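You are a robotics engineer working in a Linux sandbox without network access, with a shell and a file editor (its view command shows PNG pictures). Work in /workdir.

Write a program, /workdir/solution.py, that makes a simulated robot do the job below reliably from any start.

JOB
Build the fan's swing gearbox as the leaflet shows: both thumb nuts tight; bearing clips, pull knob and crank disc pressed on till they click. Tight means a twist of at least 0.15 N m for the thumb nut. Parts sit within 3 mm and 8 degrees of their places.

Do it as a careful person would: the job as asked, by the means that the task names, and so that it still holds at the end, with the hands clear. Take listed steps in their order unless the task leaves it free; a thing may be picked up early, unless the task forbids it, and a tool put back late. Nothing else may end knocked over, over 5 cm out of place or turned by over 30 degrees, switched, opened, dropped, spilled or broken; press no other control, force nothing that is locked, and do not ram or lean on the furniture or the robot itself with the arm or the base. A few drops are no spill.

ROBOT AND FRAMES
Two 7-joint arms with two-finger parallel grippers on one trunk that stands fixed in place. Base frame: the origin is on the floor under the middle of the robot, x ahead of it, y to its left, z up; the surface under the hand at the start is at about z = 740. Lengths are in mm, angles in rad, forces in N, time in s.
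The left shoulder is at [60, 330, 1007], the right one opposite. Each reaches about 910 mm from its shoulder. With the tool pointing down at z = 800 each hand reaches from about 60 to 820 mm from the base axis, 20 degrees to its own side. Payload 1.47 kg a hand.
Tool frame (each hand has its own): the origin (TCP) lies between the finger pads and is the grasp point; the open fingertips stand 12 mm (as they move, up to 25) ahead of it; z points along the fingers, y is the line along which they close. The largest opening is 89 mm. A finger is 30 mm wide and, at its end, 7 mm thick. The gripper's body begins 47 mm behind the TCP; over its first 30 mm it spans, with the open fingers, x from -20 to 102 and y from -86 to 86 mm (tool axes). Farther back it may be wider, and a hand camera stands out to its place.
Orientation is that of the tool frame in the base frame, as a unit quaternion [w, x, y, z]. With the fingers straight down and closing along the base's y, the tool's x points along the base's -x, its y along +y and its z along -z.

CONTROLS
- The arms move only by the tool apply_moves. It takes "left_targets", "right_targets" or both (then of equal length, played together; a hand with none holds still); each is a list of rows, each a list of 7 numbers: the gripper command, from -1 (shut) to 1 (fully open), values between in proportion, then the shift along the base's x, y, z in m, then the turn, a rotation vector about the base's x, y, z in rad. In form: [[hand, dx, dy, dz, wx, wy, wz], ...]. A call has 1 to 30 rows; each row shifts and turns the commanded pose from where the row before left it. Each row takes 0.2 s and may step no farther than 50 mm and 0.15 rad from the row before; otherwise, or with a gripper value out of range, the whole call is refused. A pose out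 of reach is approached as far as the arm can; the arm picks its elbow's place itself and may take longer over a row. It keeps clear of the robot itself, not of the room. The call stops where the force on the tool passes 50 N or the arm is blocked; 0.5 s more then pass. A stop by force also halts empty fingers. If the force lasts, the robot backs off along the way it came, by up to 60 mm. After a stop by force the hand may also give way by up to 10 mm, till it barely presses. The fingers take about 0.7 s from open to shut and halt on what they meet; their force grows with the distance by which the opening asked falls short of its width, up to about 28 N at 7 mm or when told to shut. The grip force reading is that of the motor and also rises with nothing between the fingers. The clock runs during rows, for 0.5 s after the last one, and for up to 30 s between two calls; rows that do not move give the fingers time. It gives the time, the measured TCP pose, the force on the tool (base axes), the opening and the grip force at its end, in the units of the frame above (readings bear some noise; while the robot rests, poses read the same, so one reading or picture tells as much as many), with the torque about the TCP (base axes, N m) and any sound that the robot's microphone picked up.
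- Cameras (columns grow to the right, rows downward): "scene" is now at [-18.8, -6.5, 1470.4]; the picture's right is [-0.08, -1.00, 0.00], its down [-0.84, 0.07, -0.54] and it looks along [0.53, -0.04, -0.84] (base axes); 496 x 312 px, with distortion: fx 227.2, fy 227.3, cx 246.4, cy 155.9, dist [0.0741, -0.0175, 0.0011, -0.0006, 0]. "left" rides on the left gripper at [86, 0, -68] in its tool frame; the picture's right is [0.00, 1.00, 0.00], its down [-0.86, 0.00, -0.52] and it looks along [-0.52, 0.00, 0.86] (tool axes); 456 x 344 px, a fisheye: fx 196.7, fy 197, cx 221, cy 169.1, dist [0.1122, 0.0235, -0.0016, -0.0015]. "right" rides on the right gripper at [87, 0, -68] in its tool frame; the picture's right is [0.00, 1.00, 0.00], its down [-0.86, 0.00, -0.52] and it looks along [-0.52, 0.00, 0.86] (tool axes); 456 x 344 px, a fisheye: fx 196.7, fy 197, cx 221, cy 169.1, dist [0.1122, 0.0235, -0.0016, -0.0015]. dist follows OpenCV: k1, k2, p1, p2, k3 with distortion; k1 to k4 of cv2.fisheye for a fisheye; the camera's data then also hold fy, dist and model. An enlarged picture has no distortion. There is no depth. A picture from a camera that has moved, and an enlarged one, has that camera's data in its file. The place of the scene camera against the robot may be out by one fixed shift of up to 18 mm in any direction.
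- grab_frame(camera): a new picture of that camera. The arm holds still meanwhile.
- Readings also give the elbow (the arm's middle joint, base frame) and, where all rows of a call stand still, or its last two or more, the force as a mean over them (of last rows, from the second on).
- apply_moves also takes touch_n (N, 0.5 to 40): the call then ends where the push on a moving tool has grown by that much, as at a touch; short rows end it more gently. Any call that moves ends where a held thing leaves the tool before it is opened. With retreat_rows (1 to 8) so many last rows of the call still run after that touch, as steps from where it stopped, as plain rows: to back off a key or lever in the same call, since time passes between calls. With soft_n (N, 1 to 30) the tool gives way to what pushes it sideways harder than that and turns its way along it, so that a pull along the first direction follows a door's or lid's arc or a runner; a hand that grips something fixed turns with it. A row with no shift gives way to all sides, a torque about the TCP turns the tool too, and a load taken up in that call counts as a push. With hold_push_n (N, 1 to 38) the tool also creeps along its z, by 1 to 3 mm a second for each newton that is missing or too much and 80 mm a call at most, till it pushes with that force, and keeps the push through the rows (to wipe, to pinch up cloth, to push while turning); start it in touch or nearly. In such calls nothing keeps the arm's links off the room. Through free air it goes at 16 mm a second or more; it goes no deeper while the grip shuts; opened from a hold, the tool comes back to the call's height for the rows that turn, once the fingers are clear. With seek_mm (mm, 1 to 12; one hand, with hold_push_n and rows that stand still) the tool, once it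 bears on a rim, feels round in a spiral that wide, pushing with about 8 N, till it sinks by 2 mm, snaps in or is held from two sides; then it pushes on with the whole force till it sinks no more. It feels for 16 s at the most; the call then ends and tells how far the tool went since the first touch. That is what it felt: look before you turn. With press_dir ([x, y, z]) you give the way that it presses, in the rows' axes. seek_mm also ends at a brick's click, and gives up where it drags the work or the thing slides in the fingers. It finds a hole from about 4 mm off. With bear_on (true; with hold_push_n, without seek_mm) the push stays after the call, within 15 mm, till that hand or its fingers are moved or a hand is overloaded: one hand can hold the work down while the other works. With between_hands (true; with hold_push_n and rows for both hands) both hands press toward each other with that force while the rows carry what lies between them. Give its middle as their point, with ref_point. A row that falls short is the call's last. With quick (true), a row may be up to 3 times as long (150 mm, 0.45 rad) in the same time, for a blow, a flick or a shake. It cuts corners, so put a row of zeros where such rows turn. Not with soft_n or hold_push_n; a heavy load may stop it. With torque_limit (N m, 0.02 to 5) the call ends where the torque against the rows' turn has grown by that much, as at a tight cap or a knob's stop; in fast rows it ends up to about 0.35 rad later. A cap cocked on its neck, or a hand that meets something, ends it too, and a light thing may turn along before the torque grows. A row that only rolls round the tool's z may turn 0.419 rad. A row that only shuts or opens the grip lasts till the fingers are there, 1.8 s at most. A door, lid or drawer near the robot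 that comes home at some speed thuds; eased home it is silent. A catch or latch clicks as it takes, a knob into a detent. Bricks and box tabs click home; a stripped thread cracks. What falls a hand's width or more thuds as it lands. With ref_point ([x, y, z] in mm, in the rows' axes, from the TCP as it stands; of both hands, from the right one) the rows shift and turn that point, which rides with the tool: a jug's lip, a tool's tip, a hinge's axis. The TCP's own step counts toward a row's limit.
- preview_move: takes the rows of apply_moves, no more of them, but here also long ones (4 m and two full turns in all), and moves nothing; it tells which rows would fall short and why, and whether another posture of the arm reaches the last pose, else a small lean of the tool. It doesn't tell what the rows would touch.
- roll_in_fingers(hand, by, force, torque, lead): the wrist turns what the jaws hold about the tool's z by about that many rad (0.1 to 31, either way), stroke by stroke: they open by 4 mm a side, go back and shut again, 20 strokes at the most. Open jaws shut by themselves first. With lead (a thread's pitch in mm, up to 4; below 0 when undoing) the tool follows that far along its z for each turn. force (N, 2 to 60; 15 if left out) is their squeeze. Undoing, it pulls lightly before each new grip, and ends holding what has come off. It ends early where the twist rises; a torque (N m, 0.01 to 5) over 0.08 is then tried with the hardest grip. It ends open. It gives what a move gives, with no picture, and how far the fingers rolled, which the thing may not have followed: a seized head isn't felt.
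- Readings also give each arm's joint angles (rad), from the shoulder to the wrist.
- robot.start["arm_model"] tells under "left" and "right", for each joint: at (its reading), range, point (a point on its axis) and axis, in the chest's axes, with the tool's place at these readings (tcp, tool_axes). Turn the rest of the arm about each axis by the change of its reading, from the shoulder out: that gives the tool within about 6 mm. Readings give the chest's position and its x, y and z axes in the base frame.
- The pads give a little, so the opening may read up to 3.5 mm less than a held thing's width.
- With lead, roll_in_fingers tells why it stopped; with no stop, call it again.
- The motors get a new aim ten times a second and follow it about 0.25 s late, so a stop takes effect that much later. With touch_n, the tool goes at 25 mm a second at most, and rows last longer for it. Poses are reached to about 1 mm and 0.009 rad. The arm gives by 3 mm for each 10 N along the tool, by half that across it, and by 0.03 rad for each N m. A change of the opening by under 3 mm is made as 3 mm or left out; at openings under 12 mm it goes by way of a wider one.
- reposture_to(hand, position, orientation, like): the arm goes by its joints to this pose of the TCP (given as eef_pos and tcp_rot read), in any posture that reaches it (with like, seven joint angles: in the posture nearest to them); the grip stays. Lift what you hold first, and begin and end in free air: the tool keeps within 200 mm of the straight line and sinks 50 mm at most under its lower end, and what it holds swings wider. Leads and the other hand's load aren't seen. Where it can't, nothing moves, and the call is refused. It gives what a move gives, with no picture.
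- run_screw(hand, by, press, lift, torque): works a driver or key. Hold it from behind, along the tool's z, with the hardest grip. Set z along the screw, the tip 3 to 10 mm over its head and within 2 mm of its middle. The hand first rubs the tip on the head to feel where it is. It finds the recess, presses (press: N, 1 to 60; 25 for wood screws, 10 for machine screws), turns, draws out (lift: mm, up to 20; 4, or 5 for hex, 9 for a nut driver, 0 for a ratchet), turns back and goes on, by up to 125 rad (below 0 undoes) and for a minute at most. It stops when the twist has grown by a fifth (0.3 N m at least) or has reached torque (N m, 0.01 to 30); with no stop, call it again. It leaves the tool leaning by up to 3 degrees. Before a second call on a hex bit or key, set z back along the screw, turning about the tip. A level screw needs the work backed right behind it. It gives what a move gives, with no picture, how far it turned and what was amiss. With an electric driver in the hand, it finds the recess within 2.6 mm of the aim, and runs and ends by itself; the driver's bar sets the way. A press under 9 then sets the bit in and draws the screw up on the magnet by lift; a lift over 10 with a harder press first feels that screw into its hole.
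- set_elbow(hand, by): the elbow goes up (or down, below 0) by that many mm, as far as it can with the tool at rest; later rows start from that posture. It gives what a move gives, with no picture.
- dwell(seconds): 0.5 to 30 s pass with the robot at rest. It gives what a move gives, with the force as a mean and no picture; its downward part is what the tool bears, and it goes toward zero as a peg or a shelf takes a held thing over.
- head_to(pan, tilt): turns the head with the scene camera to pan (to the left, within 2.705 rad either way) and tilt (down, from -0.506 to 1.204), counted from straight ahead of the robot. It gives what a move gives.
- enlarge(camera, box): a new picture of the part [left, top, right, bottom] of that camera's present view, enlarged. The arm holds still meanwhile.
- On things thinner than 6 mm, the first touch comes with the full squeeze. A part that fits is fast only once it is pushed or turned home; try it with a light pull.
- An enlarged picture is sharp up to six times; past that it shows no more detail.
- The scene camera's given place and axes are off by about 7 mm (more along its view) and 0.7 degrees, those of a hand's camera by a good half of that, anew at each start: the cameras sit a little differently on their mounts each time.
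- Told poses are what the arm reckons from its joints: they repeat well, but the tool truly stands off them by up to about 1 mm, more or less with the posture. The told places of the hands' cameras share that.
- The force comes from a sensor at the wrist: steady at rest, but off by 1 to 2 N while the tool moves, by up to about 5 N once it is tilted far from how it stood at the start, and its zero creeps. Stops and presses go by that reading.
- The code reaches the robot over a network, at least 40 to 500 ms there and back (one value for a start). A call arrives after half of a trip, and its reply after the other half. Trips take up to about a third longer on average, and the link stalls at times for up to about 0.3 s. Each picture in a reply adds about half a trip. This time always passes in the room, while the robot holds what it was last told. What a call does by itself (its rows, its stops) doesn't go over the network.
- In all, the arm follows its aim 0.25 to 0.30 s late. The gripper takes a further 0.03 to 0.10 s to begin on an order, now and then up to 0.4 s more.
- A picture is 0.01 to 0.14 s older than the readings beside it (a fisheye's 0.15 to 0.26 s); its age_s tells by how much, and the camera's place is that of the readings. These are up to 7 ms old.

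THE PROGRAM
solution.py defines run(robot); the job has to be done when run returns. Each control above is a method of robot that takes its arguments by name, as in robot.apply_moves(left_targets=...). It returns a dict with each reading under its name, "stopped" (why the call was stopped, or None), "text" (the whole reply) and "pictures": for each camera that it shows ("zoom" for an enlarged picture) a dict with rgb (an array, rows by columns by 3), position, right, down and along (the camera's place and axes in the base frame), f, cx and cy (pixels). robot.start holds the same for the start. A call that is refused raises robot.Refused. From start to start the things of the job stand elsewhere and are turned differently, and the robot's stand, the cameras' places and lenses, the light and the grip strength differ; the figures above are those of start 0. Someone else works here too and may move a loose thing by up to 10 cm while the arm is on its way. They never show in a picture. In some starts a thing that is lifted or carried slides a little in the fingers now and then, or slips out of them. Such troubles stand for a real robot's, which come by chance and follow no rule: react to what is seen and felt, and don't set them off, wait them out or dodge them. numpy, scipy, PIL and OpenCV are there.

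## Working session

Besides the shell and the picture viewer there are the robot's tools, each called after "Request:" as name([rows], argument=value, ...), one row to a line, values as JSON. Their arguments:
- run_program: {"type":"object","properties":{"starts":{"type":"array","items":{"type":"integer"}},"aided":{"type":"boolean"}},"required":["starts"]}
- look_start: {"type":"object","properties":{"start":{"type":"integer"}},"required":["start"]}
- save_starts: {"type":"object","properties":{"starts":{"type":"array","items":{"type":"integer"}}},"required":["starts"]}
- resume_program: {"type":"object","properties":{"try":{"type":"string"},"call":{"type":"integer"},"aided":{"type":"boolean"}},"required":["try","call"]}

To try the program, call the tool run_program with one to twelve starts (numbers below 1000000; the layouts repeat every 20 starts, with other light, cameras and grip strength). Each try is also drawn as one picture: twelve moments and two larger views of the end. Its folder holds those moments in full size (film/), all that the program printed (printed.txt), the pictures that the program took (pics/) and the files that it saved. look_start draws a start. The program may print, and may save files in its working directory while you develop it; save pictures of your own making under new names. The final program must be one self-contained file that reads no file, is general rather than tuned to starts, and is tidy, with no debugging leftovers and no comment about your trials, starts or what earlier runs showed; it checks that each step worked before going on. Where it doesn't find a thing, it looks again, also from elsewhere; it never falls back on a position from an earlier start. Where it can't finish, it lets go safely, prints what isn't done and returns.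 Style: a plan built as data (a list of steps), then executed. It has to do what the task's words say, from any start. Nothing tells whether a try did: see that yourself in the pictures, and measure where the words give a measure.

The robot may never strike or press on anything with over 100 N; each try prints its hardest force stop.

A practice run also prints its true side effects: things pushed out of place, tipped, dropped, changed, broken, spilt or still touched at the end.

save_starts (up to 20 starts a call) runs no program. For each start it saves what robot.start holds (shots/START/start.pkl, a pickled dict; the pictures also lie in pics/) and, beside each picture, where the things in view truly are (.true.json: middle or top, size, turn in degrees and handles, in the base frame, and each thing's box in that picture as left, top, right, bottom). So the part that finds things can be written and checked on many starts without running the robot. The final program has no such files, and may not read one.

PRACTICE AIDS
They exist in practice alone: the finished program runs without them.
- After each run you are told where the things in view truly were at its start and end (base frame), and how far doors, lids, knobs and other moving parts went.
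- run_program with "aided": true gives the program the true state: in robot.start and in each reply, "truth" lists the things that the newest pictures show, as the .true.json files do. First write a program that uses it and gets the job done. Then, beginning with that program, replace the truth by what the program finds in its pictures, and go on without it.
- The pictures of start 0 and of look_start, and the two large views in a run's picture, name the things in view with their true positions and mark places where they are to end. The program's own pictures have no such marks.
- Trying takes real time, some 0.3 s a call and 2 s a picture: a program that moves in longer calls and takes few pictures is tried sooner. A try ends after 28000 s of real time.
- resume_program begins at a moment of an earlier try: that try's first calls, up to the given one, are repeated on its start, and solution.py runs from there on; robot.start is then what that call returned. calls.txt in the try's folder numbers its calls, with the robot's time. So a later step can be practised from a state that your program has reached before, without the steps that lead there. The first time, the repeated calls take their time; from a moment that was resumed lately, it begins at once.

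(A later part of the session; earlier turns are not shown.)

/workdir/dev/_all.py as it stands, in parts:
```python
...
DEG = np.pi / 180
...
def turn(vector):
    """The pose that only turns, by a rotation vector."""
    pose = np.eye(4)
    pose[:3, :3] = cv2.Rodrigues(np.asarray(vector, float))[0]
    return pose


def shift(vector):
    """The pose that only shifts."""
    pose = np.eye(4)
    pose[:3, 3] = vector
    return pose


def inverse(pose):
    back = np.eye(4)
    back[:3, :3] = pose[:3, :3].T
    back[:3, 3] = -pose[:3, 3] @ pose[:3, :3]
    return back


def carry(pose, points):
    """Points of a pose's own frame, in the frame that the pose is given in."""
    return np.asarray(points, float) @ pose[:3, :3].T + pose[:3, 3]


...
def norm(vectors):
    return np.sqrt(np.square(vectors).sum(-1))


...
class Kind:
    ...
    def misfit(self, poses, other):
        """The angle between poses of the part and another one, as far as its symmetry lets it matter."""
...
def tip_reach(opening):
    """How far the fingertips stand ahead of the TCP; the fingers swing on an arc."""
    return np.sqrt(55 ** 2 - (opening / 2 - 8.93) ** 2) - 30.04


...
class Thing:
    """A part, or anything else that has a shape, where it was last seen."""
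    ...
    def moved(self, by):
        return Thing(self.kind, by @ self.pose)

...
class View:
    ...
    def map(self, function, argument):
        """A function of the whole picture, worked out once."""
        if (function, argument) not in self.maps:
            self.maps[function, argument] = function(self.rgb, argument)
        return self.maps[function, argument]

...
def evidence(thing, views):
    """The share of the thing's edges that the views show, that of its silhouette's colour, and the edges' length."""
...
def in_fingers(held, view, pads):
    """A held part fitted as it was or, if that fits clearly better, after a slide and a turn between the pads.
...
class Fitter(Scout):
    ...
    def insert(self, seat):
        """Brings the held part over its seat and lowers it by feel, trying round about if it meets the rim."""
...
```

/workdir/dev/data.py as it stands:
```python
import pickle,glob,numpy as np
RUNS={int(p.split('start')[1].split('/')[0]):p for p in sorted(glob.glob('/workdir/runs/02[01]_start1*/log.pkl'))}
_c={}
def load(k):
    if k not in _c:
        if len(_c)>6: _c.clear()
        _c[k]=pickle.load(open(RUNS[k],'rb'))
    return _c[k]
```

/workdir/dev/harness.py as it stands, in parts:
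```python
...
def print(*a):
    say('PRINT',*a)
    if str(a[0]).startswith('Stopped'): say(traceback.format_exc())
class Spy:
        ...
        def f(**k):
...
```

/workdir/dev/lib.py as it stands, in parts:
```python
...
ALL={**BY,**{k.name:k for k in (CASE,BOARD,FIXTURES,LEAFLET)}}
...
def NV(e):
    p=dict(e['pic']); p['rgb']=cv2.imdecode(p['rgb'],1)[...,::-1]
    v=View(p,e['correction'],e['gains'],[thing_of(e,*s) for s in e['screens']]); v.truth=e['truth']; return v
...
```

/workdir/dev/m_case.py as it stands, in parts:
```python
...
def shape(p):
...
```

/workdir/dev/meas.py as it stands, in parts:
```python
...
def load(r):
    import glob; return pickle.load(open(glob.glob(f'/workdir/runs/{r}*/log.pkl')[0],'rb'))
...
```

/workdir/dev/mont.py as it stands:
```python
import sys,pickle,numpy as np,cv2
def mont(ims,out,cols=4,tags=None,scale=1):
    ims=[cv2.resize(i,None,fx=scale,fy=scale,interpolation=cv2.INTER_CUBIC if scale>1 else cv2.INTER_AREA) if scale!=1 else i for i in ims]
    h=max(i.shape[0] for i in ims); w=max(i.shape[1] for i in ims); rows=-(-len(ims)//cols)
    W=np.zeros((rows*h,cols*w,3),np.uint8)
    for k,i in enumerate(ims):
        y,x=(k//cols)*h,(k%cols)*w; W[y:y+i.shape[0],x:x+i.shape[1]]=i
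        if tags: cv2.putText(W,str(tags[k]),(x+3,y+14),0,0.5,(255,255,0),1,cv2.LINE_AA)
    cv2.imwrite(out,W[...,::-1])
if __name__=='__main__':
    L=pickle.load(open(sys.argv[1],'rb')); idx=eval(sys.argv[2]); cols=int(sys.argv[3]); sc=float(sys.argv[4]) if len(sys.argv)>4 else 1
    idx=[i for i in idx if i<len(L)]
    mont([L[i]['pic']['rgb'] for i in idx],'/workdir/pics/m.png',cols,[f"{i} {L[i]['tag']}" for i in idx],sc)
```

View /workdir/pics/m.png

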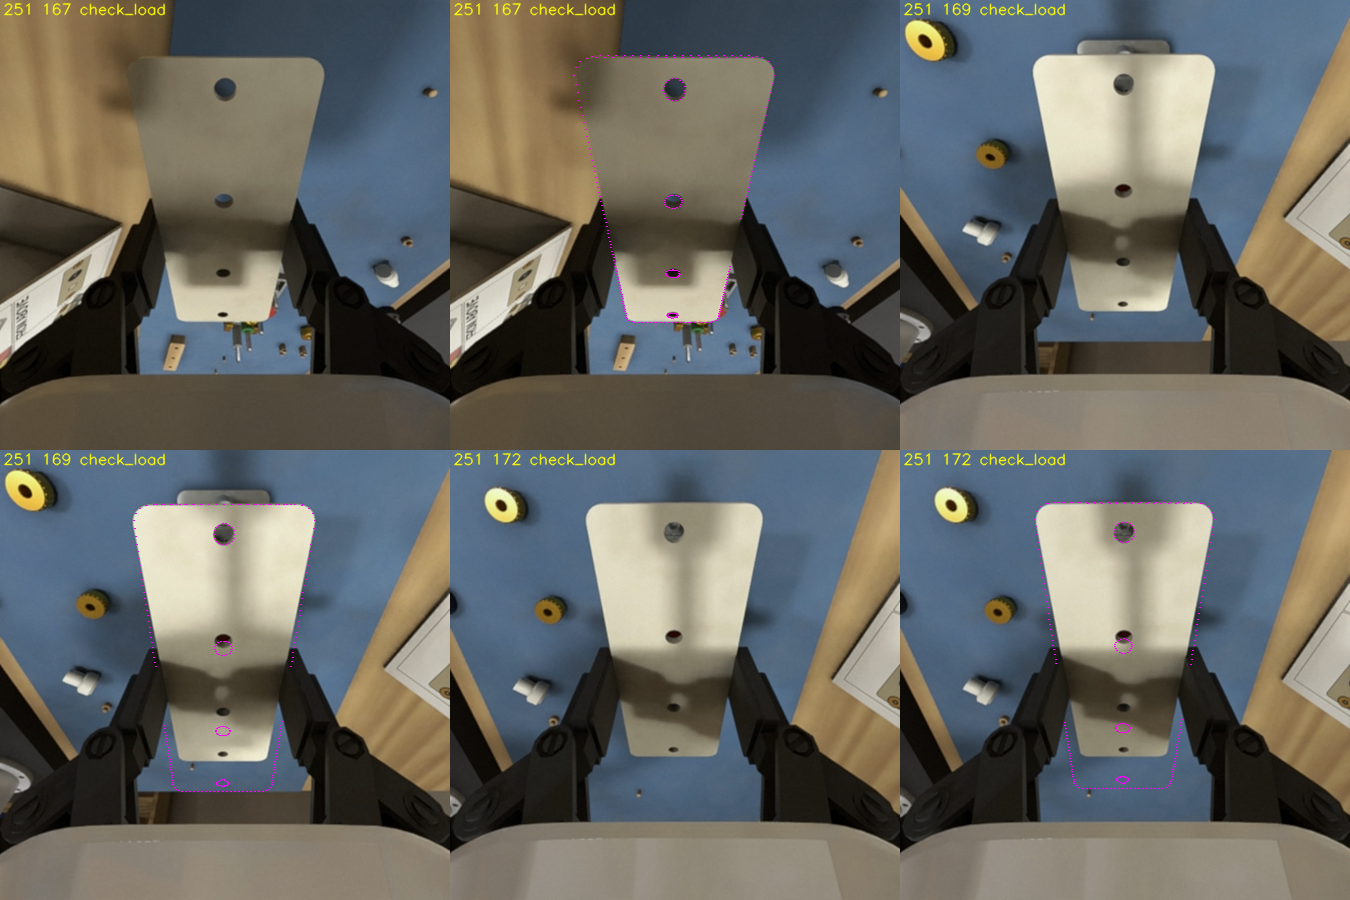

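```bash
cd /workdir && cat dev/t_load.py; cat dev/lib.py; ls runs | tail -100 | tr '\n' ' '; du -sh runs; df -h /workdir | tail -1
```

```text
import sys; sys.path.insert(0,'/workdir/dev')
from lib import *
import os,collections
k,n=map(int,sys.argv[1].split('/'))
runs=sorted(os.path.basename(p) for p in glob.glob('/workdir/runs/'+sys.argv[2]))[k::n]
for run in runs:
    L=nlog(run)
    for i,e in enumerate(L):
        if e['tag']=='check_load':
            if not L[i-1]['load']: load=Thing(ALL[e['load'][0]],e['load'][1])
            h=load.moved(e['pose']); v=NV(e); pads=e['pose']@shift(Z*(tip_reach(e['opening'])-5))
            T=[t for t in e['truth'] if t['name']==h.kind.name]
            if not T or (len(sys.argv)>3 and not any(w in h.kind.name for w in sys.argv[3].split(','))): continue
            t=min(T,key=lambda t:norm(t['centre']-h.middle))
            f=in_fingers(h,v,pads); load=f.moved(inverse(e['pose']))
            def d(a,b): return '%4.1f %4.1f p%3.0f'%(*((a.middle-b.middle)@pads[:3,:3])[::2],rotvec(a.pose@inverse(b.pose))@pads[:3,1]/DEG)
            s=[d(in_fingers(f.moved(pads@shift(Z*dz)@turn(Y*p*DEG)@inverse(pads)),v,pads),f) for dz,p in ((-4,0),(0,9),(-3,-8))]
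            print(run[-3:],i,h.kind.name[-5:],'err %4.1f %4.1f'%tuple(((f.middle-t['centre'])@pads[:3,:3])[::2]),'mv',d(f,h),'ev %.2f'%evidence(f,[v])[0],'|',' | '.join(s))
import glob,sys,time,pickle
exec(compile(''.join(open(f).read() for f in sorted(glob.glob('/workdir/src/*.py'))),'/workdir/dev/_all.py','exec'))
open('/workdir/dev/_all.py','w').write(''.join(open(f).read() for f in sorted(glob.glob('/workdir/src/*.py'))))
from data import *
from mont import mont
np.set_printoptions(precision=2,suppress=True,linewidth=200)
cv2.setNumThreads(1)
BY={k.name:k for k in KINDS}
def draw(view,things,crop=None,size=300,colour=(255,0,255)):
    """crop: (centre3d, mm)"""
    if crop is not None:
        c=view.project(np.array(crop[0],float)); h=crop[1]/2*view.scale(np.array(crop[0],float))
    else: c=view.size/2; h=view.size.max()/2
    s=size/(2*h); M=np.array([[s,0,-(c[0]-h)*s],[0,s,-(c[1]-h)*s]])
    im=cv2.warpAffine(np.clip(view.rgb,0,255).astype(np.uint8),M,(size,size),flags=cv2.INTER_CUBIC)
    for t in things:
        if t is None: continue
        for p in Outline(view,t).pixels:
            q=np.round(M@np.r_[p,1]).astype(int)
            if 0<=q[0]<size and 0<=q[1]<size: im[q[1],q[0]]=colour; im[q[1],max(q[0]-1,0)]=colour
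    return im
def truth_of(L):
    T=[]
    for e in [L[0]['start']]+L:
        for t in e['truth'] or []:
            if not any(u['name']==t['name'] and norm(np.subtract(u['centre'],t['centre']))<20 for u in T): T.append(t)
    return T
try:
    CAL=pickle.load(open('/workdir/dev/cal.pkl','rb')); BLUE=pickle.load(open('/workdir/dev/blue.pkl','rb'))
except Exception: pass
def VW(k,e,screens=()): return View(e['pic'],CAL[k,e['hand']],BOARD_BLUE/BLUE[k,e['hand']],screens)
def case_of(L):
    red=[t for t in truth_of(L) if 'red gear' in t['name']][0]; return np.array([red['centre'][0]+135,red['centre'][1]+145,748])
# ---- new-format logs
ALL={**BY,**{k.name:k for k in (CASE,BOARD,FIXTURES,LEAFLET)}}
def nlog(name):
    p=glob.glob('/workdir/runs/%s*/log.pkl'%name); assert len(p)>=1,p
    return pickle.load(open(sorted(p,key=len)[0],'rb'))
def gearbox_of(e,pose):
    b=Bench(None,None,Thing(CASE,pose))
    for i,(n,p) in enumerate(e['fitted']): b.record(i,Thing(ALL[n],pose@p))
    return b.gearbox
def thing_of(e,n,p):
    if n=='fingers': return Thing(Kind('fingers','black',finger_shape(round(e['opening'],1))),p)
    if n=='gearbox': return gearbox_of(e,p)
    return Thing(ALL[n],p)
def NV(e):
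    p=dict(e['pic']); p['rgb']=cv2.imdecode(p['rgb'],1)[...,::-1]
    v=View(p,e['correction'],e['gains'],[thing_of(e,*s) for s in e['screens']]); v.truth=e['truth']; return v
def ntruth(L):
    T=[]
    for e in L:
        for t in e['truth'] or []:
            if not any(u['name']==t['name'] and norm(np.subtract(u['centre'],t['centre']))<20 for u in T): T.append(t)
    return T

import re
def bench_of_run(run,L):
    r=[x for x in open('/workdir/runs/%s/out.txt'%run) if 'SURVEY' in x][0]
    m=re.search(r'board \[(.*?)\] (\S+) leaflet \[(.*?)\] (\S+)',r)
    f=lambda k,a,b: Thing(k,shift(np.array(a.split(),float))@turn(Z*float(b)*DEG))
    board=f(BOARD,m[1],m[2])
    return Bench(board,f(LEAFLET,m[3],m[4]),Thing(CASE,board.pose@shift([35,0,0])@turn(-Z*np.pi/2)))
021_start105 021_start107 021_start108 021_start109 022_start111 022_start117 023_start103 023_start106 023_start110 023_start111 024_start100 024_start103 024_start106 024_start110 024_start111 024_start114 025_start100 025_start101 025_start104 025_start108 025_start112 025_start113 025_start117 025_start119 026_start120 026_start121 026_start123 026_start125 026_start128 026_start131 026_start134 026_start136 027_start140 027_start141 027_start147 027_start148 027_start153 027_start156 027_start157 027_start159 028_start156 029_start162 029_start165 029_start167 029_start169 029_start170 029_start172 029_start174 029_start175 029_start178 029_start179 030_start180 030_start181 030_start183 030_start184 031_start180 031_start181 031_start183 031_start184 032_start186 032_start187 032_start188 032_start191 032_start193 032_start196 032_start197 032_start198 032_start200 032_start201 032_start203 032_start204 033_start213 033_start216 033_start218 034_start218 035_start218 036_start220 036_start221 036_start223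 036_start224 036_start226 036_start227 036_start228 036_start231 036_start233 036_start236 036_start237 036_start238 037_start240 037_start241 037_start242 037_start243 037_start244 037_start245 037_start246 037_start247 037_start248 037_start249 037_start250 037_start251 3.4G	runs
/dev/vda        252G  5.0G   77G   7% /
```

```bash
cd /workdir && cat src/a_base.py src/d_parts.py src/g_bench.py
```

```text
"""Builds the fan's swing gearbox as its leaflet shows.

The job is the list PLAN at the end of this file. For each step the part is found with the
hand cameras, stood upright if need be, gripped, measured in the fingers, put in its seat by
touch, and checked. Lengths are in mm, forces in N, angles in rad; poses are 4 x 4 matrices.
"""
import copy
import itertools
from contextlib import contextmanager
from dataclasses import dataclass, replace
from functools import cached_property, lru_cache

import cv2
import numpy as np
from scipy.optimize import least_squares
from scipy.spatial.transform import Rotation

DEG = np.pi / 180
X, Y, Z = np.eye(3)


class Setback(Exception):
    """One attempt at a step went wrong; the step may be tried again."""


class CannotFinish(Exception):
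    """The job cannot go on."""


# ---------------------------------------------------------------- geometry

def turn(vector):
    """The pose that only turns, by a rotation vector."""
    pose = np.eye(4)
    pose[:3, :3] = cv2.Rodrigues(np.asarray(vector, float))[0]
    return pose


def shift(vector):
    """The pose that only shifts."""
    pose = np.eye(4)
    pose[:3, 3] = vector
    return pose


def inverse(pose):
    back = np.eye(4)
    back[:3, :3] = pose[:3, :3].T
    back[:3, 3] = -pose[:3, 3] @ pose[:3, :3]
    return back


def carry(pose, points):
    """Points of a pose's own frame, in the frame that the pose is given in."""
    return np.asarray(points, float) @ pose[:3, :3].T + pose[:3, 3]


def rotvec(pose):
    return Rotation.from_matrix(pose[:3, :3]).as_rotvec()


def norm(vectors):
    return np.sqrt(np.square(vectors).sum(-1))


def unit(vectors):
    return vectors / (norm(vectors)[..., None] + 1e-12)


def wrap(angle):
    return (angle + np.pi) % (2 * np.pi) - np.pi


def heading(vector):
    return np.arctan2(vector[1], vector[0])


def angle_between(a, b):
    return np.arctan2(norm(np.cross(a, b)), np.dot(a, b))


def swing(a, b):
    """The smallest turn that brings direction a to direction b."""
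    axis = np.cross(a, b)
    if norm(axis) < 1e-6:
        axis = np.cross(a, np.eye(3)[np.argmin(np.abs(a))])
    return turn(unit(axis) * angle_between(a, b))


def with_point_at(pose, point, place):
    """The pose shifted so that a point of its own frame comes to a place."""
    return shift(np.asarray(place, float) - carry(pose, point)) @ pose


def attitude(yaw, tilt=0.0):
    """The tool pointing down. At yaw 0 its camera is on the robot's side; tilt raises the camera."""
    return turn(Z * yaw) @ turn(Y * (np.pi + tilt))


def yaw_of(tool):
    return heading(np.cross(tool[:3, 1], Z))


def tilt_of(tool):
    return np.arctan2(tool[..., 2, 0], -tool[..., 2, 2])


def upright(tool, z):
    """The tool pointing straight down, moved to a height."""
    return shift([*tool[:2, 3], z]) @ attitude(yaw_of(tool))


def grid(half, step):
    """Offsets that fill a box of the given half sizes."""
    return np.stack(np.meshgrid(*[np.arange(-(h // step), h // step + 1) * step for h in half]), -1).reshape(-1, 3)


SPINS = np.array([turn(Z * 15 * DEG * k) for k in range(24)])


# ---------------------------------------------------------------- the parts, the bench and the gripper

TABLE_Z = 740.0
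BOARD_Z = 748.0
BOARD_HALF = np.array([175.0, 390.0])
FULL_OPENING = 88.8

# Places along the case, from its middle; the worm's end is the negative one.
WORM_X, CLUTCH_X, IDLER_X, CRANK_X, STUD_X = -46.43, -25.44, -1.68, 25.35, 70.95
BEARING_Y = 19.0
NUT_PITCH = 1.0
TIGHT, WELL_TIGHT = 0.15, 0.205


class Grip:
    """Where a part is pinched: across the y axis of a frame in it, on a patch of its side."""

    def __init__(self, width, zs, half_x=0.0, frame=np.eye(4)):
        self.width = width
        self.zs = zs
        self.half_x = half_x
        self.frame = frame


def endwise(length, half, zs=None):
    """The grip on both ends of a lying part, which serves to get it out of a tight place."""
    return Grip(length, zs or (-half, half), half, shift(Z * length / 2) @ turn(X * 90 * DEG))


@dataclass(eq=False)
class Kind:
    """A kind of part. Its z axis points up once it is fitted; ups are the axes that can point up at rest."""
    name: str
    colour: str
    shape: Shape
    grips: list = ()
    ups: tuple = (Z,)
    round_about: np.ndarray = None
    same_reversed: bool = True
    same_inverted: bool = False
    number: int = 1
    least_clarity: float = 0.78

    @property
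    def grain(self):
        """The finest detail that counts while the part is searched for."""
        toothed = any(solid.rims[:, 6].any() for solid in self.shape.solids)
        return max(1.1 if toothed else 0.55, self.shape.reach / 40)

    @cached_property
    def symmetries(self):
        return [turn(Z * np.pi * a) @ with_point_at(turn(X * np.pi * b), self.shape.middle, self.shape.middle)
                for a in range(1 + self.same_reversed) for b in range(1 + self.same_inverted)]

    def equivalents(self, pose):
        """Poses that cannot be told from the given one."""
        if self.round_about is not Z:
            return pose @ np.array(self.symmetries)
        return pose @ np.concatenate([end @ SPINS for end in self.symmetries[:1 + self.same_inverted]])

    def lean(self, pose):
        """How far the part is from standing as it will when fitted."""
        return np.arccos(np.clip(abs(pose[2, 2]) if self.same_inverted else pose[2, 2], -1, 1))

    def misfit(self, poses, other):
        """The angle between poses of the part and another one, as far as its symmetry lets it matter."""
        turns = [np.swapaxes(poses[..., :3, :3], -1, -2) @ (other @ same)[:3, :3] for same in self.symmetries]
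        if self.round_about is None:
            cosines = (np.trace(turns, axis1=-2, axis2=-1) - 1) / 2
        else:
            cosines = turns @ self.round_about @ self.round_about
        return np.arccos(np.clip(cosines.max(0), -1, 1))


def bore(height):
    return [(0, 3.85), (0.6, 3.2), (height - 0.6, 3.2), (height, 3.85)]


def stepped(*steps):
    """The outline of stacked cylinders, each given as (top, radius)."""
    feet = [0] + [top for top, _ in steps]
    return [point for foot, (top, radius) in zip(feet, steps) for point in ((foot, radius), (top, radius))]


def gear(*steps):
    return Shape(Lathe(stepped(*steps), [(0, 3.2), (steps[-1][0], 3.2)], [r for _, r in steps if r > 7]))


def axle(length):
    return Shape(Lathe([(0, 2), (1, 3), (length - 1, 3), (length, 2)]))


def mirrored(outline):
    return [(-z, radius) for z, radius in outline[::-1]] + outline


CASE = Kind("gear case", "grey", Shape(
    Slab((-80, 80), (-29.55, 29.55), (0, 6.1), 6),
    Slab((-61, 61), (-29.55, 29.55), (6.1, 14), 6, wall=3.15),
    *[Lathe([(6.1, 6.45), (36.7, 6.45), (36.7, 2.96), (52, 2.96), (53, 1.8)], pose=shift(X * x))
      for x in (-STUD_X, STUD_X)],
    *[Lathe([(6.1, 6.3), (9.67, 6.3)], [(6.1, 3.2), (9, 3.2), (9.67, 3.9)], pose=shift(X * x))
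      for x in (CLUTCH_X, IDLER_X, CRANK_X)],
    *[Slab((a * 3.48, a * 5.85), (b * 15.6, b * 22.4), (6.1, 18.75), pose=shift(X * WORM_X))
      for a in (-1, 1) for b in (-1, 1)]), same_reversed=False, least_clarity=0.6)
WORM = Kind("steel worm", "grey", Shape(Lathe(
    mirrored([(11.5, 5), (11.5, 4.1), (14, 4.1), (14, 3), (22.9, 3), (23.5, 2.4)]),
    toothed=[5], pose=turn(X * 90 * DEG))),
    [Grip(47, (-2, 2), 2), Grip(10, (-0.5, 0.5), 8, turn(Z * 90 * DEG))], round_about=Y, least_clarity=0.54)
CLIP = Kind("bearing clip", "brass", Shape(
    Slab((-4.35, 4.35), (-9.1, 9.1), (4.5, 11.7), spacing=1.2),
    *[Slab((-4.35, 4.35), (a * 6.5, a * 9.15), (0, 4.5), spacing=1.2) for a in (-1, 1)]),
    [Grip(18.6, (2, 11.8), 4.5), Grip(9, (4.5, 11.8), 6, turn(Z * 90 * DEG)), endwise(11.9, 4.3, (6.5, 9.1))],
    (Z, X, -Z, Y), number=2)
STEEL_AXLE = Kind("long steel axle", "grey", axle(54), [Grip(6, (36, 53)), Grip(6, (22, 32)), endwise(54, 1.8)], (Z, X), Z,
                  same_inverted=True, number=2, least_clarity=0.62)
BRASS_AXLE = Kind("short brass axle", "brass", axle(34), [Grip(6, (20, 33)), endwise(34, 1.8)], (Z, X), Z,
                  same_inverted=True)
WHEEL = Kind("white worm wheel", "white", gear((8, 15.6), (17, 7.2)),
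             [Grip(31.2, (0, 8))], (Z, X, -Z), Z, least_clarity=0.72)
DOUBLE_GEAR = Kind("yellow double gear", "yellow", gear((8.8, 6.5), (15.8, 16.6), (23.8, 7.2)),
                   [Grip(33.2, (8.8, 15.8))], (Z, X, -Z), Z)
SPACER = Kind("gear spacer", "black", Shape(Lathe(stepped((16.8, 6.5)), bore(16.8))),
              [Grip(13, (6, 16.8)), endwise(16.8, 4.5)], (Z, X), Z, same_inverted=True, least_clarity=0.95)
RED_GEAR = Kind("large red gear", "red", gear((8, 19.5)), [Grip(39.2, (0, 8))], (Z, X), Z, same_inverted=True)
SLEEVE = Kind("clutch sleeve", "green", Shape(Lathe(stepped((9, 8)), bore(9))),
              [Grip(16, (0, 9)), endwise(9, 5.5)], (Z, X), Z, same_inverted=True)
COVER = Kind("gear cover", "white", Shape(
    Slab((-80, 80), (-29.5, 29.5), (22.7, 26.7), 6),
    Slab((-61, 61), (-29.5, 29.5), (0, 24), 6, wall=3),
    *[Lathe([(26.69, r), (26.7, r)], pose=shift(X * x))
      for x, r in ((-STUD_X, 3.35), (CLUTCH_X, 3.6), (CRANK_X, 3.6), (STUD_X, 3.35))]),
    [Grip(59, (10, 26.7), 10)], (Z, -Z), least_clarity=0.95)
NUT = Kind("thumb nut", "brass", Shape(Lathe(stepped((3.8, 6.5), (12.8, 10.65)), bore(12.8))),
           [Grip(22, (3.8, 12.8)), endwise(12.8, 4.5)], (Z, X, -Z), Z, number=2)
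KNOB = Kind("pull knob", "white", Shape(Lathe(
    [(0, 6.5), (15.3, 6.5), (15.3, 8.5), (17.4, 10.5), (26.4, 10.5), (28.9, 8)], [(0, 3.85), (0.6, 3.2), (15, 3.2)])),
    [Grip(21, (17.4, 26.4)), endwise(28.9, 4.5)], (Z, X, -Z), Z)
CRANK = Kind("crank disc", "black", Shape(
    Lathe(stepped((9.8, 16)), bore(9.8)), Lathe([(9.8, 2.5), (17, 2.5), (17.8, 1.7)], pose=shift(X * 11))),
    [Grip(32, (0, 9.8), 0, spin) for spin in SPINS], (Z, X, Y, -X, -Y, -Z), same_reversed=False)
KINDS = [COVER, RED_GEAR, DOUBLE_GEAR, WHEEL, CRANK, KNOB, NUT, SLEEVE, CLIP, BRASS_AXLE, STEEL_AXLE, WORM, SPACER]

RACK_HOLES = [(110, y, 25) for y in (171, 215, 259)]
BOARD = Kind("work board", "blue", Shape(Slab((-175, 175), (-390, 390), (-8, 0), spacing=15)))
FIXTURES = Kind("board's rack, rests and pegs", "wood", Shape(
    Slab((99, 121), (155, 275), (0, 10), 3),
    *[Slab((x - 3, x + 3), (143, 157), (0, 17)) for x in (-109, -71)],
    *[Lathe(stepped((11, 2.9)), pose=shift([x, y, 0])) for x, y in ((15, 225), (15, 295), (-10, -285))],
    Lathe(stepped((5, 9), (12, 2.8)), pose=shift([-100, -145, 0]))))
LEAFLET = Kind("leaflet", "white", Shape(Slab((0, 2), (-210, 210), (0, 282), pose=turn(Y * 20 * DEG), spacing=10)),
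               same_reversed=False)


def tip_reach(opening):
    """How far the fingertips stand ahead of the TCP; the fingers swing on an arc."""
    return np.sqrt(55 ** 2 - (opening / 2 - 8.93) ** 2) - 30.04


@lru_cache(maxsize=200)
def finger_shape(opening):
    gap, tip = opening / 2, tip_reach(opening)
    layers = [(16.6, -0.4, -0.3, 7.2, 4.9), (8, 8.3, 7.2, 13.5, 0)]
    return Shape(Slab((-22, 24), (-55, 55), (-100, -44)),
                 *[Slab((-half, half), (tip - 50, tip - back), (side * (gap + inner), side * (gap + outer)),
                        corner, pose=turn(X * 90 * DEG))
                   for half, back, inner, outer, corner in layers for side in (-1, 1)])


@lru_cache(maxsize=200)
def hand_balls(opening):
    """The hand and wrist as rows of x, y, z and radius in the tool frame; the fingers are points."""
    gap, tip = opening / 2, tip_reach(opening)
    rim = [(x, 0) for x in (1.8, 5.4, 8.4, 10.9)] + [(13.4, 0.65), (15.15, 2.45)]
    rim += [(15.8, back) for back in (4.9, 9, 13, 18, 23, 28, 33, 39)]
    quarter = [(x, gap + out, tip - back, 0) for x, back in rim for out in (0.5, 3.7, 6.93)]
    quarter += [(x, gap + out, tip - back, 0) for x in (2.7, 8)
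                for out, back in ((10, 4.2), (13.1, 8.3), (13.1, 14), (13.1, 20), (13.1, 26), (13.1, 32))]
    quarter += [(8, gap + 10, tip - 45, 9), (8, gap + 22, tip - 56, 9), (8, gap + 33, -40, 10), (8, gap + 42, -48, 10),
                (2, 10, -64, 22), (2, 32, -64, 22), (2, 30, -88, 24)]
    balls = [(a * x, b * y, z, r) for x, y, z, r in quarter for a in (-1, 1) for b in (-1, 1)]
    balls += [(0, 0, z, 40) for z in range(-120, -290, -30)]
    balls += [(-38, 0, -98, 24), (0, -45, -162, 14), (90, 0, -82, 21), (65, 0, -102, 15), (48, 0, -115, 15)]
    return np.array(balls, float)


# ---------------------------------------------------------------- what is known of the table

class Bench:
    """Where everything was last seen. The fitted parts are kept by seat, in the case's frame."""

    def __init__(self, board, leaflet, case):
        self.board = board
        self.leaflet = leaflet
        self.gearbox = case
        self.fitted = {}
        self.loose = []

    @property
    def fixtures(self):
        return Thing(FIXTURES, self.board.pose)

    def standing(self, without=None):
        """The things on the board."""
        return [thing for thing in [self.fixtures, self.gearbox] + self.loose if thing is not without]

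    def near(self, place, radius, without=None):
        return [thing for thing in self.standing(without) if thing.distance(place[None], radius)[0] < radius]

    def forget(self, thing):
        self.loose = [other for other in self.loose if other is not thing]

    def has_room(self, thing):
        """Whether a part can be where it seems to be, with all else that is known."""
        off_board = (np.abs(carry(inverse(self.board.pose), thing.middle)[:2]) > BOARD_HALF + 9).any()
        if thing.lowest < TABLE_Z - 3 or (off_board and thing.lowest > TABLE_Z + 4):
            return False
        core = carry(thing.pose, thing.kind.shape.core)
        if self.gearbox.hides(core[::17], thing.middle + 500 * Z).mean() > 0.6:
            return False
        return all((other.distance(core, 0) < 0).mean() < 0.4 for other in self.standing(thing) + [self.board])

    def tallest(self):
        return max(BOARD_Z + 56, self.gearbox.points[:, 2].max())

    def on_table(self, points):
        """Which points lie where a loose part can: on the board, or on the table round it."""
        x, y, _ = np.moveaxis(carry(inverse(self.board.pose), points), -1, 0)
        behind, along, _ = np.moveaxis(carry(inverse(self.leaflet.pose), points), -1, 0)
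        return (x > -202) & (x < 300) & (y > -407) & (y < 475) & ((behind < -8) | (np.abs(along) > 225))

    def slopes(self, place):
        """The turns by which a part at a place may be tipped because it lies across the board's edge."""
        local = carry(inverse(self.board.pose), place)
        outward = [self.board.pose[:3, k] * np.sign(local[k]) for k in (0, 1) if abs(abs(local[k]) - BOARD_HALF[k]) < 25]
        return [turn(np.cross(Z, out) * angle * DEG) for out in outward for angle in (16, 25, 35, 46)]

    def record(self, seat, part):
        """Notes the part that sits in a seat, or None, and so what the gearbox looks like."""
        self.fitted.pop(seat, None)
        if part:
            self.fitted[seat] = part.moved(inverse(self.gearbox.pose))
        solids = list(CASE.shape.solids)
        for thing in self.fitted.values():
            for solid in map(copy.copy, thing.kind.shape.solids):
                solid.pose = thing.pose @ solid.pose
                solids.append(solid)
        self.gearbox.kind = replace(CASE, name="gearbox", shape=Shape(*solids))

    def clearance(self, balls, poses, without=None, limit=4.0):
        """For each pose of a set of balls, how far they stay from everything, counted up to the limit."""
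        poses = np.reshape(poses, (-1, 4, 4))
        least = np.full(len(poses), float(limit))
        points = balls[balls[:, 3] == 0]
        for group in (points[::11], balls[balls[:, 3] > 0], points):
            free = least > 0
            if not len(group) or not free.any():
                continue
            centres = group[:, :3] @ np.swapaxes(poses[free, :3, :3], 1, 2) + poses[free, None, :3, 3]
            far = limit + group[:, 3].max()
            gaps = np.minimum(centres[..., 2] - TABLE_Z, self.leaflet.distance(centres, far + 7) - 7)
            low = centres[..., 2] - group[:, 3] < self.tallest() + limit
            if low.any():
                lows = centres[low]
                middle, radius = (lows.min(0) + lows.max(0)) / 2, norm(np.ptp(lows, axis=0)) / 2 + far
                things = [self.board] + self.near(middle, radius, without)
                gaps[low] = np.min([gaps[low]] + [thing.distance(lows, far) for thing in things], 0)
            least[free] = np.minimum(least[free], (gaps - group[:, 3]).min(-1))
        return least

    def free_spots(self, place, room):
        """Three places on the board with about so much room round them, and not far from a place."""
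        spots = carry(self.board.pose, grid((120, 340, 0), 20))
        gaps = np.min([thing.distance(spots + Z * 3, room) for thing in self.standing()], 0)
        border = (BOARD_HALF - np.abs(carry(inverse(self.board.pose), spots)[:, :2])).min(1)
        chosen = []
        for spot in spots[np.argsort(norm(spots - place) / 12 - np.minimum(gaps, border))]:
            if all(norm(spot - other) > 100 for other in chosen):
                chosen.append(spot)
        return chosen[:3]


def overview(robot):
    """The board, the leaflet and the case as the scene camera shows them."""
    camera = Camera(robot, "scene")
    for pan, tilt in ((0, 0.9), (0, 1.15), (0.35, 0.8), (-0.35, 0.8)):
        robot.head_to(pan=pan, tilt=tilt)
        pose = camera_pose(robot.grab_frame(camera="scene")["pictures"]["scene"])
        view = camera.look(pose, carry(pose, Z * 900), 1500)
        blue = cv2.morphologyEx((view.map(likeness, "blue") > 0.3).astype(np.uint8), cv2.MORPH_OPEN, np.ones((3, 3)))
        patches = cv2.findContours(blue, cv2.RETR_EXTERNAL, cv2.CHAIN_APPROX_SIMPLE)[0]
        if not patches:
            continue
        rim = view.on_level(max(patches, key=cv2.contourArea)[:, 0], BOARD_Z)
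        middle = np.r_[cv2.minAreaRect(rim[:, :2].astype(np.float32))[0], BOARD_Z]
        camera.balance(view)
        view = camera.look(pose, middle + [90, 0, 60], 950)
        board = loose_fit(Thing(BOARD, shift(middle)), view, np.arange(-15, 16, 3) * DEG, 40, 5.0)
        leaflet = Thing(LEAFLET, board.pose @ shift([250, 0, TABLE_Z - BOARD_Z]))
        leaflet = level_fit(leaflet, view, np.arange(-24, 25, 2) * DEG, 100, 5.0)
        if min(evidence(board, [view])[0], evidence(leaflet, [view])[0]) < 0.3:
            continue
        for y in (0, -200, 200):
            case = Thing(CASE, board.pose @ shift(Y * y))
            view = camera.look(pose, case.middle, 400)
            case = level_fit(case, view, np.arange(0, 360, 5) * DEG, 130, 2.0)
            if borne_out(case, [view]):
                level = shift([*board.pose[:2, 3], BOARD_Z]) @ turn(Z * heading(board.pose[:3, 0])) @ inverse(board.pose)
                return Bench(board.moved(level), leaflet.moved(level), case.moved(level))
    raise CannotFinish("the board, the leaflet and the gear case are not all in sight")


def level_fit(thing, view, yaws, radius, grain):
    """A thing found in a view after a slide and a turn on the surface that it stands on."""
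    for _ in range(2):
        offsets = grid((radius, radius, 0), grain / 2) @ thing.pose[:3, :3].T
        thing = search(thing.kind, [view], [thing.pose @ turn(Z * yaw) for yaw in yaws], offsets, grain)[0][1]
        radius = 5 * grain
    return refine(thing, [view], [5, 5, 0, 0, 0, 0.1], 2 * grain, thing.pose)


def loose_fit(thing, view, yaws, radius, grain):
    """A thing as it appears to a camera whose place is known only roughly."""
    ray = unit(thing.middle - view.eye)
    depths = np.linspace(-0.8, 0.8, 11) * radius
    for coarseness in (2.5, 1):
        poses = [shift(ray * depth) @ thing.pose @ turn(Z * yaw) for depth in depths for yaw in yaws]
        offsets = grid((radius, radius, 0), coarseness * grain / 2) @ view.pose[:3, :3].T
        ranked = search(thing.kind, [view], poses, offsets, coarseness * grain)
        thing, radius, yaws, depths = ranked[0][1], 4 * grain, np.array([-1, 0, 1]) * DEG, depths[2:-2]
    spread = [5 * grain] * 3 + [0.02] * 3
    thing = max((refine(thing, [view], spread, 3 * grain) for _, thing in ranked[:5]), key=lambda fit: merit(fit, [view]))
    return refine(thing, [view], spread, grain)


def hand_eye(views, cases):
    """The camera's correction and the case's pose that explain how the case appeared, and the misfit in pixels."""
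    points = CASE.shape.points[::25]
    guess = shift([*cases[0].pose[:2, 3], BOARD_Z]) @ turn(Z * heading(cases[0].pose[:3, 0]))
    spread = np.r_[[5] * 3, [0.01] * 3, 50, 50, 0.3, 0.002, 0.002, 0.5, [0.2] * 3 * len(views)]

    def unpack(values):
        rows = (values * spread).reshape(-1, 3)
        return shift(rows[0]) @ turn(rows[1]), guess @ shift(rows[2]) @ turn(rows[3]), rows[4:]

    def misses(values):
        correction, case, slips = unpack(values)
        found = [values]
        for view, seen, slip in zip(views, cases, slips):
            appears = view.pose @ inverse(view.pose @ correction) @ shift(slip) @ case
            found.append((view.project(carry(appears, points)) - view.project(carry(seen.pose, points))).ravel())
        return np.concatenate(found)
    solution = least_squares(misses, 0 * spread)
    return *unpack(solution.x)[:2], solution.fun[len(spread):].std()


def sightings(bench, kind, views):
    """Places where the views show a patch of the kind's colour that no known thing explains, the likeliest first."""
    found = []
    for view in views:
        pixels = np.dstack(np.meshgrid(*map(np.arange, view.size)))
        scale = view.scale(view.on_level(view.size / 2, BOARD_Z))
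        known = sum(view.silhouette(thing) for thing in bench.standing() + [bench.leaflet] + view.screens[:1])
        free = (cv2.dilate(known, np.ones((int(5 * scale),) * 2)) == 0) & bench.on_table(view.on_level(pixels, TABLE_Z))
        patches = cv2.morphologyEx(view.map(likeness, kind.colour) * free, cv2.MORPH_OPEN, np.ones((int(2.5 * scale),) * 2))
        patches = cv2.GaussianBlur(patches, (0, 0), 0.5 * kind.shape.reach * scale)
        peaks = (patches >= cv2.dilate(patches, np.ones((15, 15)))) & (patches > 0.06)
        found += zip(patches[peaks], view.on_level(pixels[peaks], BOARD_Z + 0.25 * kind.shape.reach + 2))
    places = [carry(bench.board.pose, hole) for hole in RACK_HOLES if kind in (STEEL_AXLE, BRASS_AXLE)]
    for _, place in sorted(found, key=lambda pair: -pair[0]):
        if all(norm(place - other) > kind.shape.reach for other in places):
            places.append(place)
    return places
```

```bash
cd /workdir && cat > dev/mk_loads.py <<'E'
import sys; sys.path.insert(0,'/workdir/dev')
from lib import *
import os
out=[]
for p in sorted(glob.glob('/workdir/runs/0[23]*/log.pkl')):
    run=p.split('/')[-2]
    if int(run[:3])<29: continue
    L=pickle.load(open(p,'rb')); seq=[]
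    for i,e in enumerate(L):
        if not e['load'] and seq: out.append(seq); seq=[]
        if e['tag']=='check_load':
            h=Thing(ALL[e['load'][0]],e['pose']@e['load'][1])
            if seq and seq[-1]['load'][0]!=e['load'][0]: out.append(seq); seq=[]
            T=[t for t in e['truth'] if t['name']==h.kind.name]
            e=dict(e,run=run,i=i,true=np.array(min(T,key=lambda t:norm(t['centre']-h.middle))['centre']) if T else None,truth=[])
            if e['true'] is not None and norm(e['true']-h.middle)>25: e['true']=None
            seq.append(e)
    if seq: out.append(seq)
pickle.dump(out,open('/workdir/dev/loads.pkl','wb'))
print(len(out),sum(map(len,out)))
for seq in out:
    prev=None
    for e in seq[:4]:
        if e['true'] is None: continue
        t=carry(inverse(e['pose']),e['true']); f=carry(inverse(e['pose']),Thing(ALL[e['load'][0]],e['fits'][-1][1]).middle)
        if prev is not None and norm(t-prev)>2 or norm((f-t)[::2])>2.5: print(e['run'],e['i'],e['load'][0],'true slide',None if prev is None else (t-prev).round(1),'err',(f-t).round(1))
        prev=t
E
python3 dev/mk_loads.py
```

```text
784 2149
029_start162 66 steel worm true slide [-0.1 -2.6 -1.1] err [0.9 1.3 1. ]
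029_start162 89 bearing clip true slide [-0.6 -1.1 -1.8] err [-0.4  1.1  1.1]
029_start162 142 white worm wheel true slide [ 0.4 -2.   0.1] err [0.6 0.9 0.2]
029_start162 151 yellow double gear true slide [-1.7 -1.2  0.7] err [ 1.4  0.8 -0.3]
029_start165 157 white worm wheel true slide [-0.5  2.1 -0.4] err [-0.3 -1.4  0.7]
029_start165 202 gear cover true slide [0.8 1.1 3.4] err [ 0.9 -1.3 -1.5]
029_start169 225 pull knob true slide None err [ 2.4  0.9 -1.2]
029_start170 91 bearing clip true slide [1.2 2.  0.1] err [-1.5 -1.1  0.9]
029_start170 163 large red gear true slide [-2.4  1.1  0.2] err [ 2.3 -0.3 -1.5]
029_start170 181 gear cover true slide [ 2.   0.5 -1. ] err [-1.4  0.3  0.9]
029_start172 127 long steel axle true slide None err [  0.4  -0.2 -15.3]
029_start174 74 bearing clip true slide [-2.2  0.6 -0.7] err [ 0.8 -0.1  0.8]
029_start174 81 bearing clip true slide [ 1.8 -0.9  0.6] err [-1.3  0.7  0.4]
029_start174 109 short brass axle true slide [ 2.3  0.2 -1.4] err [-1.4 -0.2  1.1]
029_start174 127 long steel axle true slide [ 1.8  1.1 -1. ] err [-1.1 -0.7  0.7]
029_start175 169 large red gear true slide [-2.   0.5 -0.1] err [ 1.4 -0.3 -0.1]
029_start175 245 pull knob true slide [1.4 0.9 2.1] err [ 0.4 -0.1 -1.8]
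031_start184 78 thumb nut true slide None err [-2.5 -0.1  0.5]
031_start184 79 thumb nut true slide [-2.   1.3 -0. ] err [-0.5 -1.3  0.5]
032_start187 129 long steel axle true slide [-1.9 -0.2  1.4] err [ 0.6  0.2 -0.8]
032_start188 103 bearing clip true slide [1.8 0.3 1.5] err [-0.4  0.   0.2]
032_start196 92 bearing clip true slide [-1.5 -1.4  0.5] err [ 2.   1.  -0.4]
032_start197 66 steel worm true slide [ 2.1  1.5 -1.1] err [-1.5 -1.   1.2]
032_start197 128 long steel axle true slide [2.4 1.9 0.4] err [-0.9 -1.1 -0.3]
032_start197 137 long steel axle true slide [-1.8 -1.4 -0.3] err [ 0.1  0.8 -0.2]
032_start200 66 steel worm true slide [-0.2  0.1  2.2] err [ 0.5 -0.6 -1.2]
032_start200 167 large red gear true slide [-1.5  2.2  1. ] err [ 1.6 -0.9 -0.6]
032_start201 111 short brass axle true slide [ 0.   1.8 -1.2] err [ 0.2 -1.1  0.6]
036_start221 68 steel worm true slide None err [2.2 0.1 1.2]
036_start221 70 steel worm true slide [ 0.3 -1.2 -0.4] err [2.  1.3 1.7]
036_start221 72 steel worm true slide [-0.3  0.1  0.1] err [2.3 1.2 1.6]
036_start221 78 bearing clip true slide [1.5 1.8 1.3] err [-0.3 -0.1 -1.3]
036_start221 85 bearing clip true slide [ 2.1 -0.7  0.1] err [-1.   0.7 -0.3]
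036_start221 131 long steel axle true slide [ 0.8 -2.5  0.3] err [ 0.8  1.4 -0.4]
036_start221 145 white worm wheel true slide [-3.  -0.5 -0.4] err [1.3 0.8 0.8]
036_start221 163 gear spacer true slide [-0.5 -2.1  0.3] err [ 0.7  1.8 -0.1]
036_start221 172 large red gear true slide [ 1.8  2.5 -0.7] err [-1.2 -0.6  0.3]
036_start221 244 crank disc true slide [-1.8 -2.4 -0.2] err [0.4 1.1 0.8]
036_start223 116 long steel axle true slide None err [-2.4 -0.1 -0.6]
036_start223 118 long steel axle true slide [-1.7  0.7 -0.9] err [-0.4 -0.7  0.6]
036_start223 181 gear cover true slide [ 2.8  1.  -1. ] err [-1.1 -0.5  1.3]
036_start226 206 thumb nut true slide [-0.7 -2.   0.8] err [ 1.2  1.1 -0. ]
036_start227 134 white worm wheel true slide [-1.2 -0.2  0.8] err [ 2.2  0.2 -1.4]
036_start227 159 large red gear true slide None err [ 1.8 -0.9 -2. ]
036_start231 115 long steel axle true slide [-0.8 -2.2  0.4] err [ 0.3  1.1 -0.4]
036_start233 136 white worm wheel true slide [-0.2 -2.5  1. ] err [ 0.7  1.3 -0.6]
037_start242 134 long steel axle true slide None err [-1.9 -0.2  1.9]
037_start242 135 long steel axle true slide [ 0.1 -1.  -0.1] err [-2.   0.8  1.9]
037_start244 220 white worm wheel true slide None err [ 3.1  0.  -2.4]
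037_start244 221 white worm wheel true slide [-0.6  0.4  0.7] err [ 3.6 -0.4 -3.1]
037_start244 257 gear spacer true slide [ 1.6 -1.3  0.4] err [ 0.2  0.8 -0.9]
037_start251 169 gear cover true slide [ 0.2 -0.1  6.3] err [-0.8  0.2 -8.9]
037_start251 172 gear cover true slide [0.1 0.3 0.9] err [-0.7 -0.2 -9.6]
037_start251 175 gear cover true slide [ 0.7 -0.7  0.5] err [ -1.2   0.4 -10. ]
```

```bash
cd /workdir && cat > dev/t_slide.py <<'E'
import sys; sys.path.insert(0,'/workdir/dev')
from lib import *
import collections
S=pickle.load(open('/workdir/dev/loads.pkl','rb'))
k,n=map(int,sys.argv[1].split('/'))
R=collections.defaultdict(list); tt=[]
for j,seq in enumerate(S):
    big='cover' in seq[0]['load'][0]
    if j%(2 if big else n)!=k: continue
    e=seq[min(1,len(seq)-1)]
    if e['true'] is None: continue
    v=NV(e); pads=e['pose']@shift(Z*(tip_reach(e['opening'])-5)); f=Thing(ALL[e['load'][0]],e['fits'][-1][1])
    if norm(f.middle-e['true'])>2.5:
        g=in_fingers(Thing(f.kind,e['pose']@e['load'][1]),v,pads); print(e['run'],e['i'],f.kind.name,'was',(f.middle-e['true'])@pads[:3,:3],'now',(g.middle-e['true'])@pads[:3,:3],evidence(g,[v])); continue
    row=[]
    for dz,p in ((0,0),(-3,0),(-7,0),(-11,0),(0,9),(-6,-8)):
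        t0=time.time(); g=in_fingers(f.moved(pads@shift(Z*dz)@turn(Y*p*DEG)@inverse(pads)),v,pads); tt.append(time.time()-t0)
        row.append(max(norm(g.middle-f.middle),f.kind.misfit(g.pose,f.pose)*f.kind.shape.reach))
    R[f.kind.name].append(row)
for name,r in R.items(): r=np.array(r); print('%20s'%name,len(r),'bad>2.5',(r>2.5).sum(0),'median',np.median(r,0))
print('time',np.mean(tt))
E
(python3 dev/t_slide.py 0/8 > /tmp/a0.txt &  python3 dev/t_slide.py 1/8 > /tmp/a1.txt; wait); sort /tmp/a0.txt /tmp/a1.txt
```

```text
           pull knob 2 bad>2.5 [0 0 0 0 0 0] median [0.06 0.43 0.83 0.55 0.15 0.97]
           pull knob 4 bad>2.5 [0 2 2 2 2 2] median [0.07 1.63 3.04 3.79 1.34 3.47]
           thumb nut 11 bad>2.5 [0 0 0 1 0 1] median [0.02 2.16 0.3  1.25 0.14 1.38]
           thumb nut 13 bad>2.5 [0 0 0 1 0 0] median [0.03 2.12 0.48 1.01 0.14 1.37]
          crank disc 1 bad>2.5 [0 0 0 0 0 0] median [0.03 0.47 0.9  1.09 0.49 0.73]
          crank disc 3 bad>2.5 [0 0 0 0 0 0] median [0.04 0.51 0.68 1.3  0.47 1.1 ]
          gear cover 32 bad>2.5 [ 0  9 19 32  0  7] median [ 0.04  2.33  5.2  10.1   0.77  0.39]
          gear cover 41 bad>2.5 [ 0 11 30 40  1  6] median [ 0.07  1.21  5.17 10.45  0.78  0.41]
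          steel worm 4 bad>2.5 [0 2 0 0 0 0] median [0.01 1.55 1.01 0.5  0.32 0.12]
          steel worm 6 bad>2.5 [0 2 0 2 0 3] median [0.02 1.4  1.02 0.81 0.27 3.12]
         gear spacer 10 bad>2.5 [0 0 2 6 0 0] median [0.02 0.21 1.78 3.38 1.25 1.2 ]
         gear spacer 6 bad>2.5 [0 1 1 3 0 2] median [0.04 0.51 2.39 2.77 1.02 1.89]
        bearing clip 21 bad>2.5 [0 1 2 5 0 2] median [0.02 0.54 0.32 1.13 0.71 1.11]
        bearing clip 23 bad>2.5 [0 4 5 5 0 3] median [0.02 2.15 0.34 1.28 0.38 1.26]
       clutch sleeve 4 bad>2.5 [0 0 0 1 0 1] median [0.03 0.29 1.36 2.25 1.45 1.32]
       clutch sleeve 6 bad>2.5 [0 0 1 1 0 2] median [0.05 0.46 0.88 2.1  0.92 1.97]
      large red gear 5 bad>2.5 [0 0 0 0 0 0] median [0.04 2.11 1.03 0.67 0.37 0.25]
      large red gear 9 bad>2.5 [0 0 0 1 0 0] median [0.05 2.05 0.16 0.68 0.37 0.27]
     long steel axle 13 bad>2.5 [ 0 10  3  9 11  8] median [ 0.04  2.55  1.25 11.08  4.25  2.84]
     long steel axle 15 bad>2.5 [ 0  9  6  4 11  8] median [0.03 2.55 1.74 1.46 4.25 2.82]
    short brass axle 4 bad>2.5 [0 0 1 0 0 1] median [0.01 0.26 0.19 1.15 0.12 1.34]
    short brass axle 8 bad>2.5 [0 0 0 1 0 0] median [0.03 0.14 0.24 1.75 0.12 1.32]
    white worm wheel 2 bad>2.5 [0 0 2 2 1 2] median [ 0.06  1.54  8.35 10.21  1.59  6.78]
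    white worm wheel 6 bad>2.5 [0 1 3 4 1 2] median [0.02 1.2  4.64 6.33 1.2  0.77]
  yellow double gear 2 bad>2.5 [0 0 0 0 0 0] median [0.04 0.48 0.79 1.33 0.37 0.27]
  yellow double gear 4 bad>2.5 [0 0 0 0 0 0] median [0.07 0.41 0.69 0.54 0.37 0.33]
037_start251 169 gear cover was [-0.84  0.18 -8.88] now [-0.85  0.17 -8.88] (np.float64(0.6102774411319081), np.float64(0.32525050533304456), np.float64(407.0849800485467))
time 0.11186415100097656
time 0.11570991216561734
```

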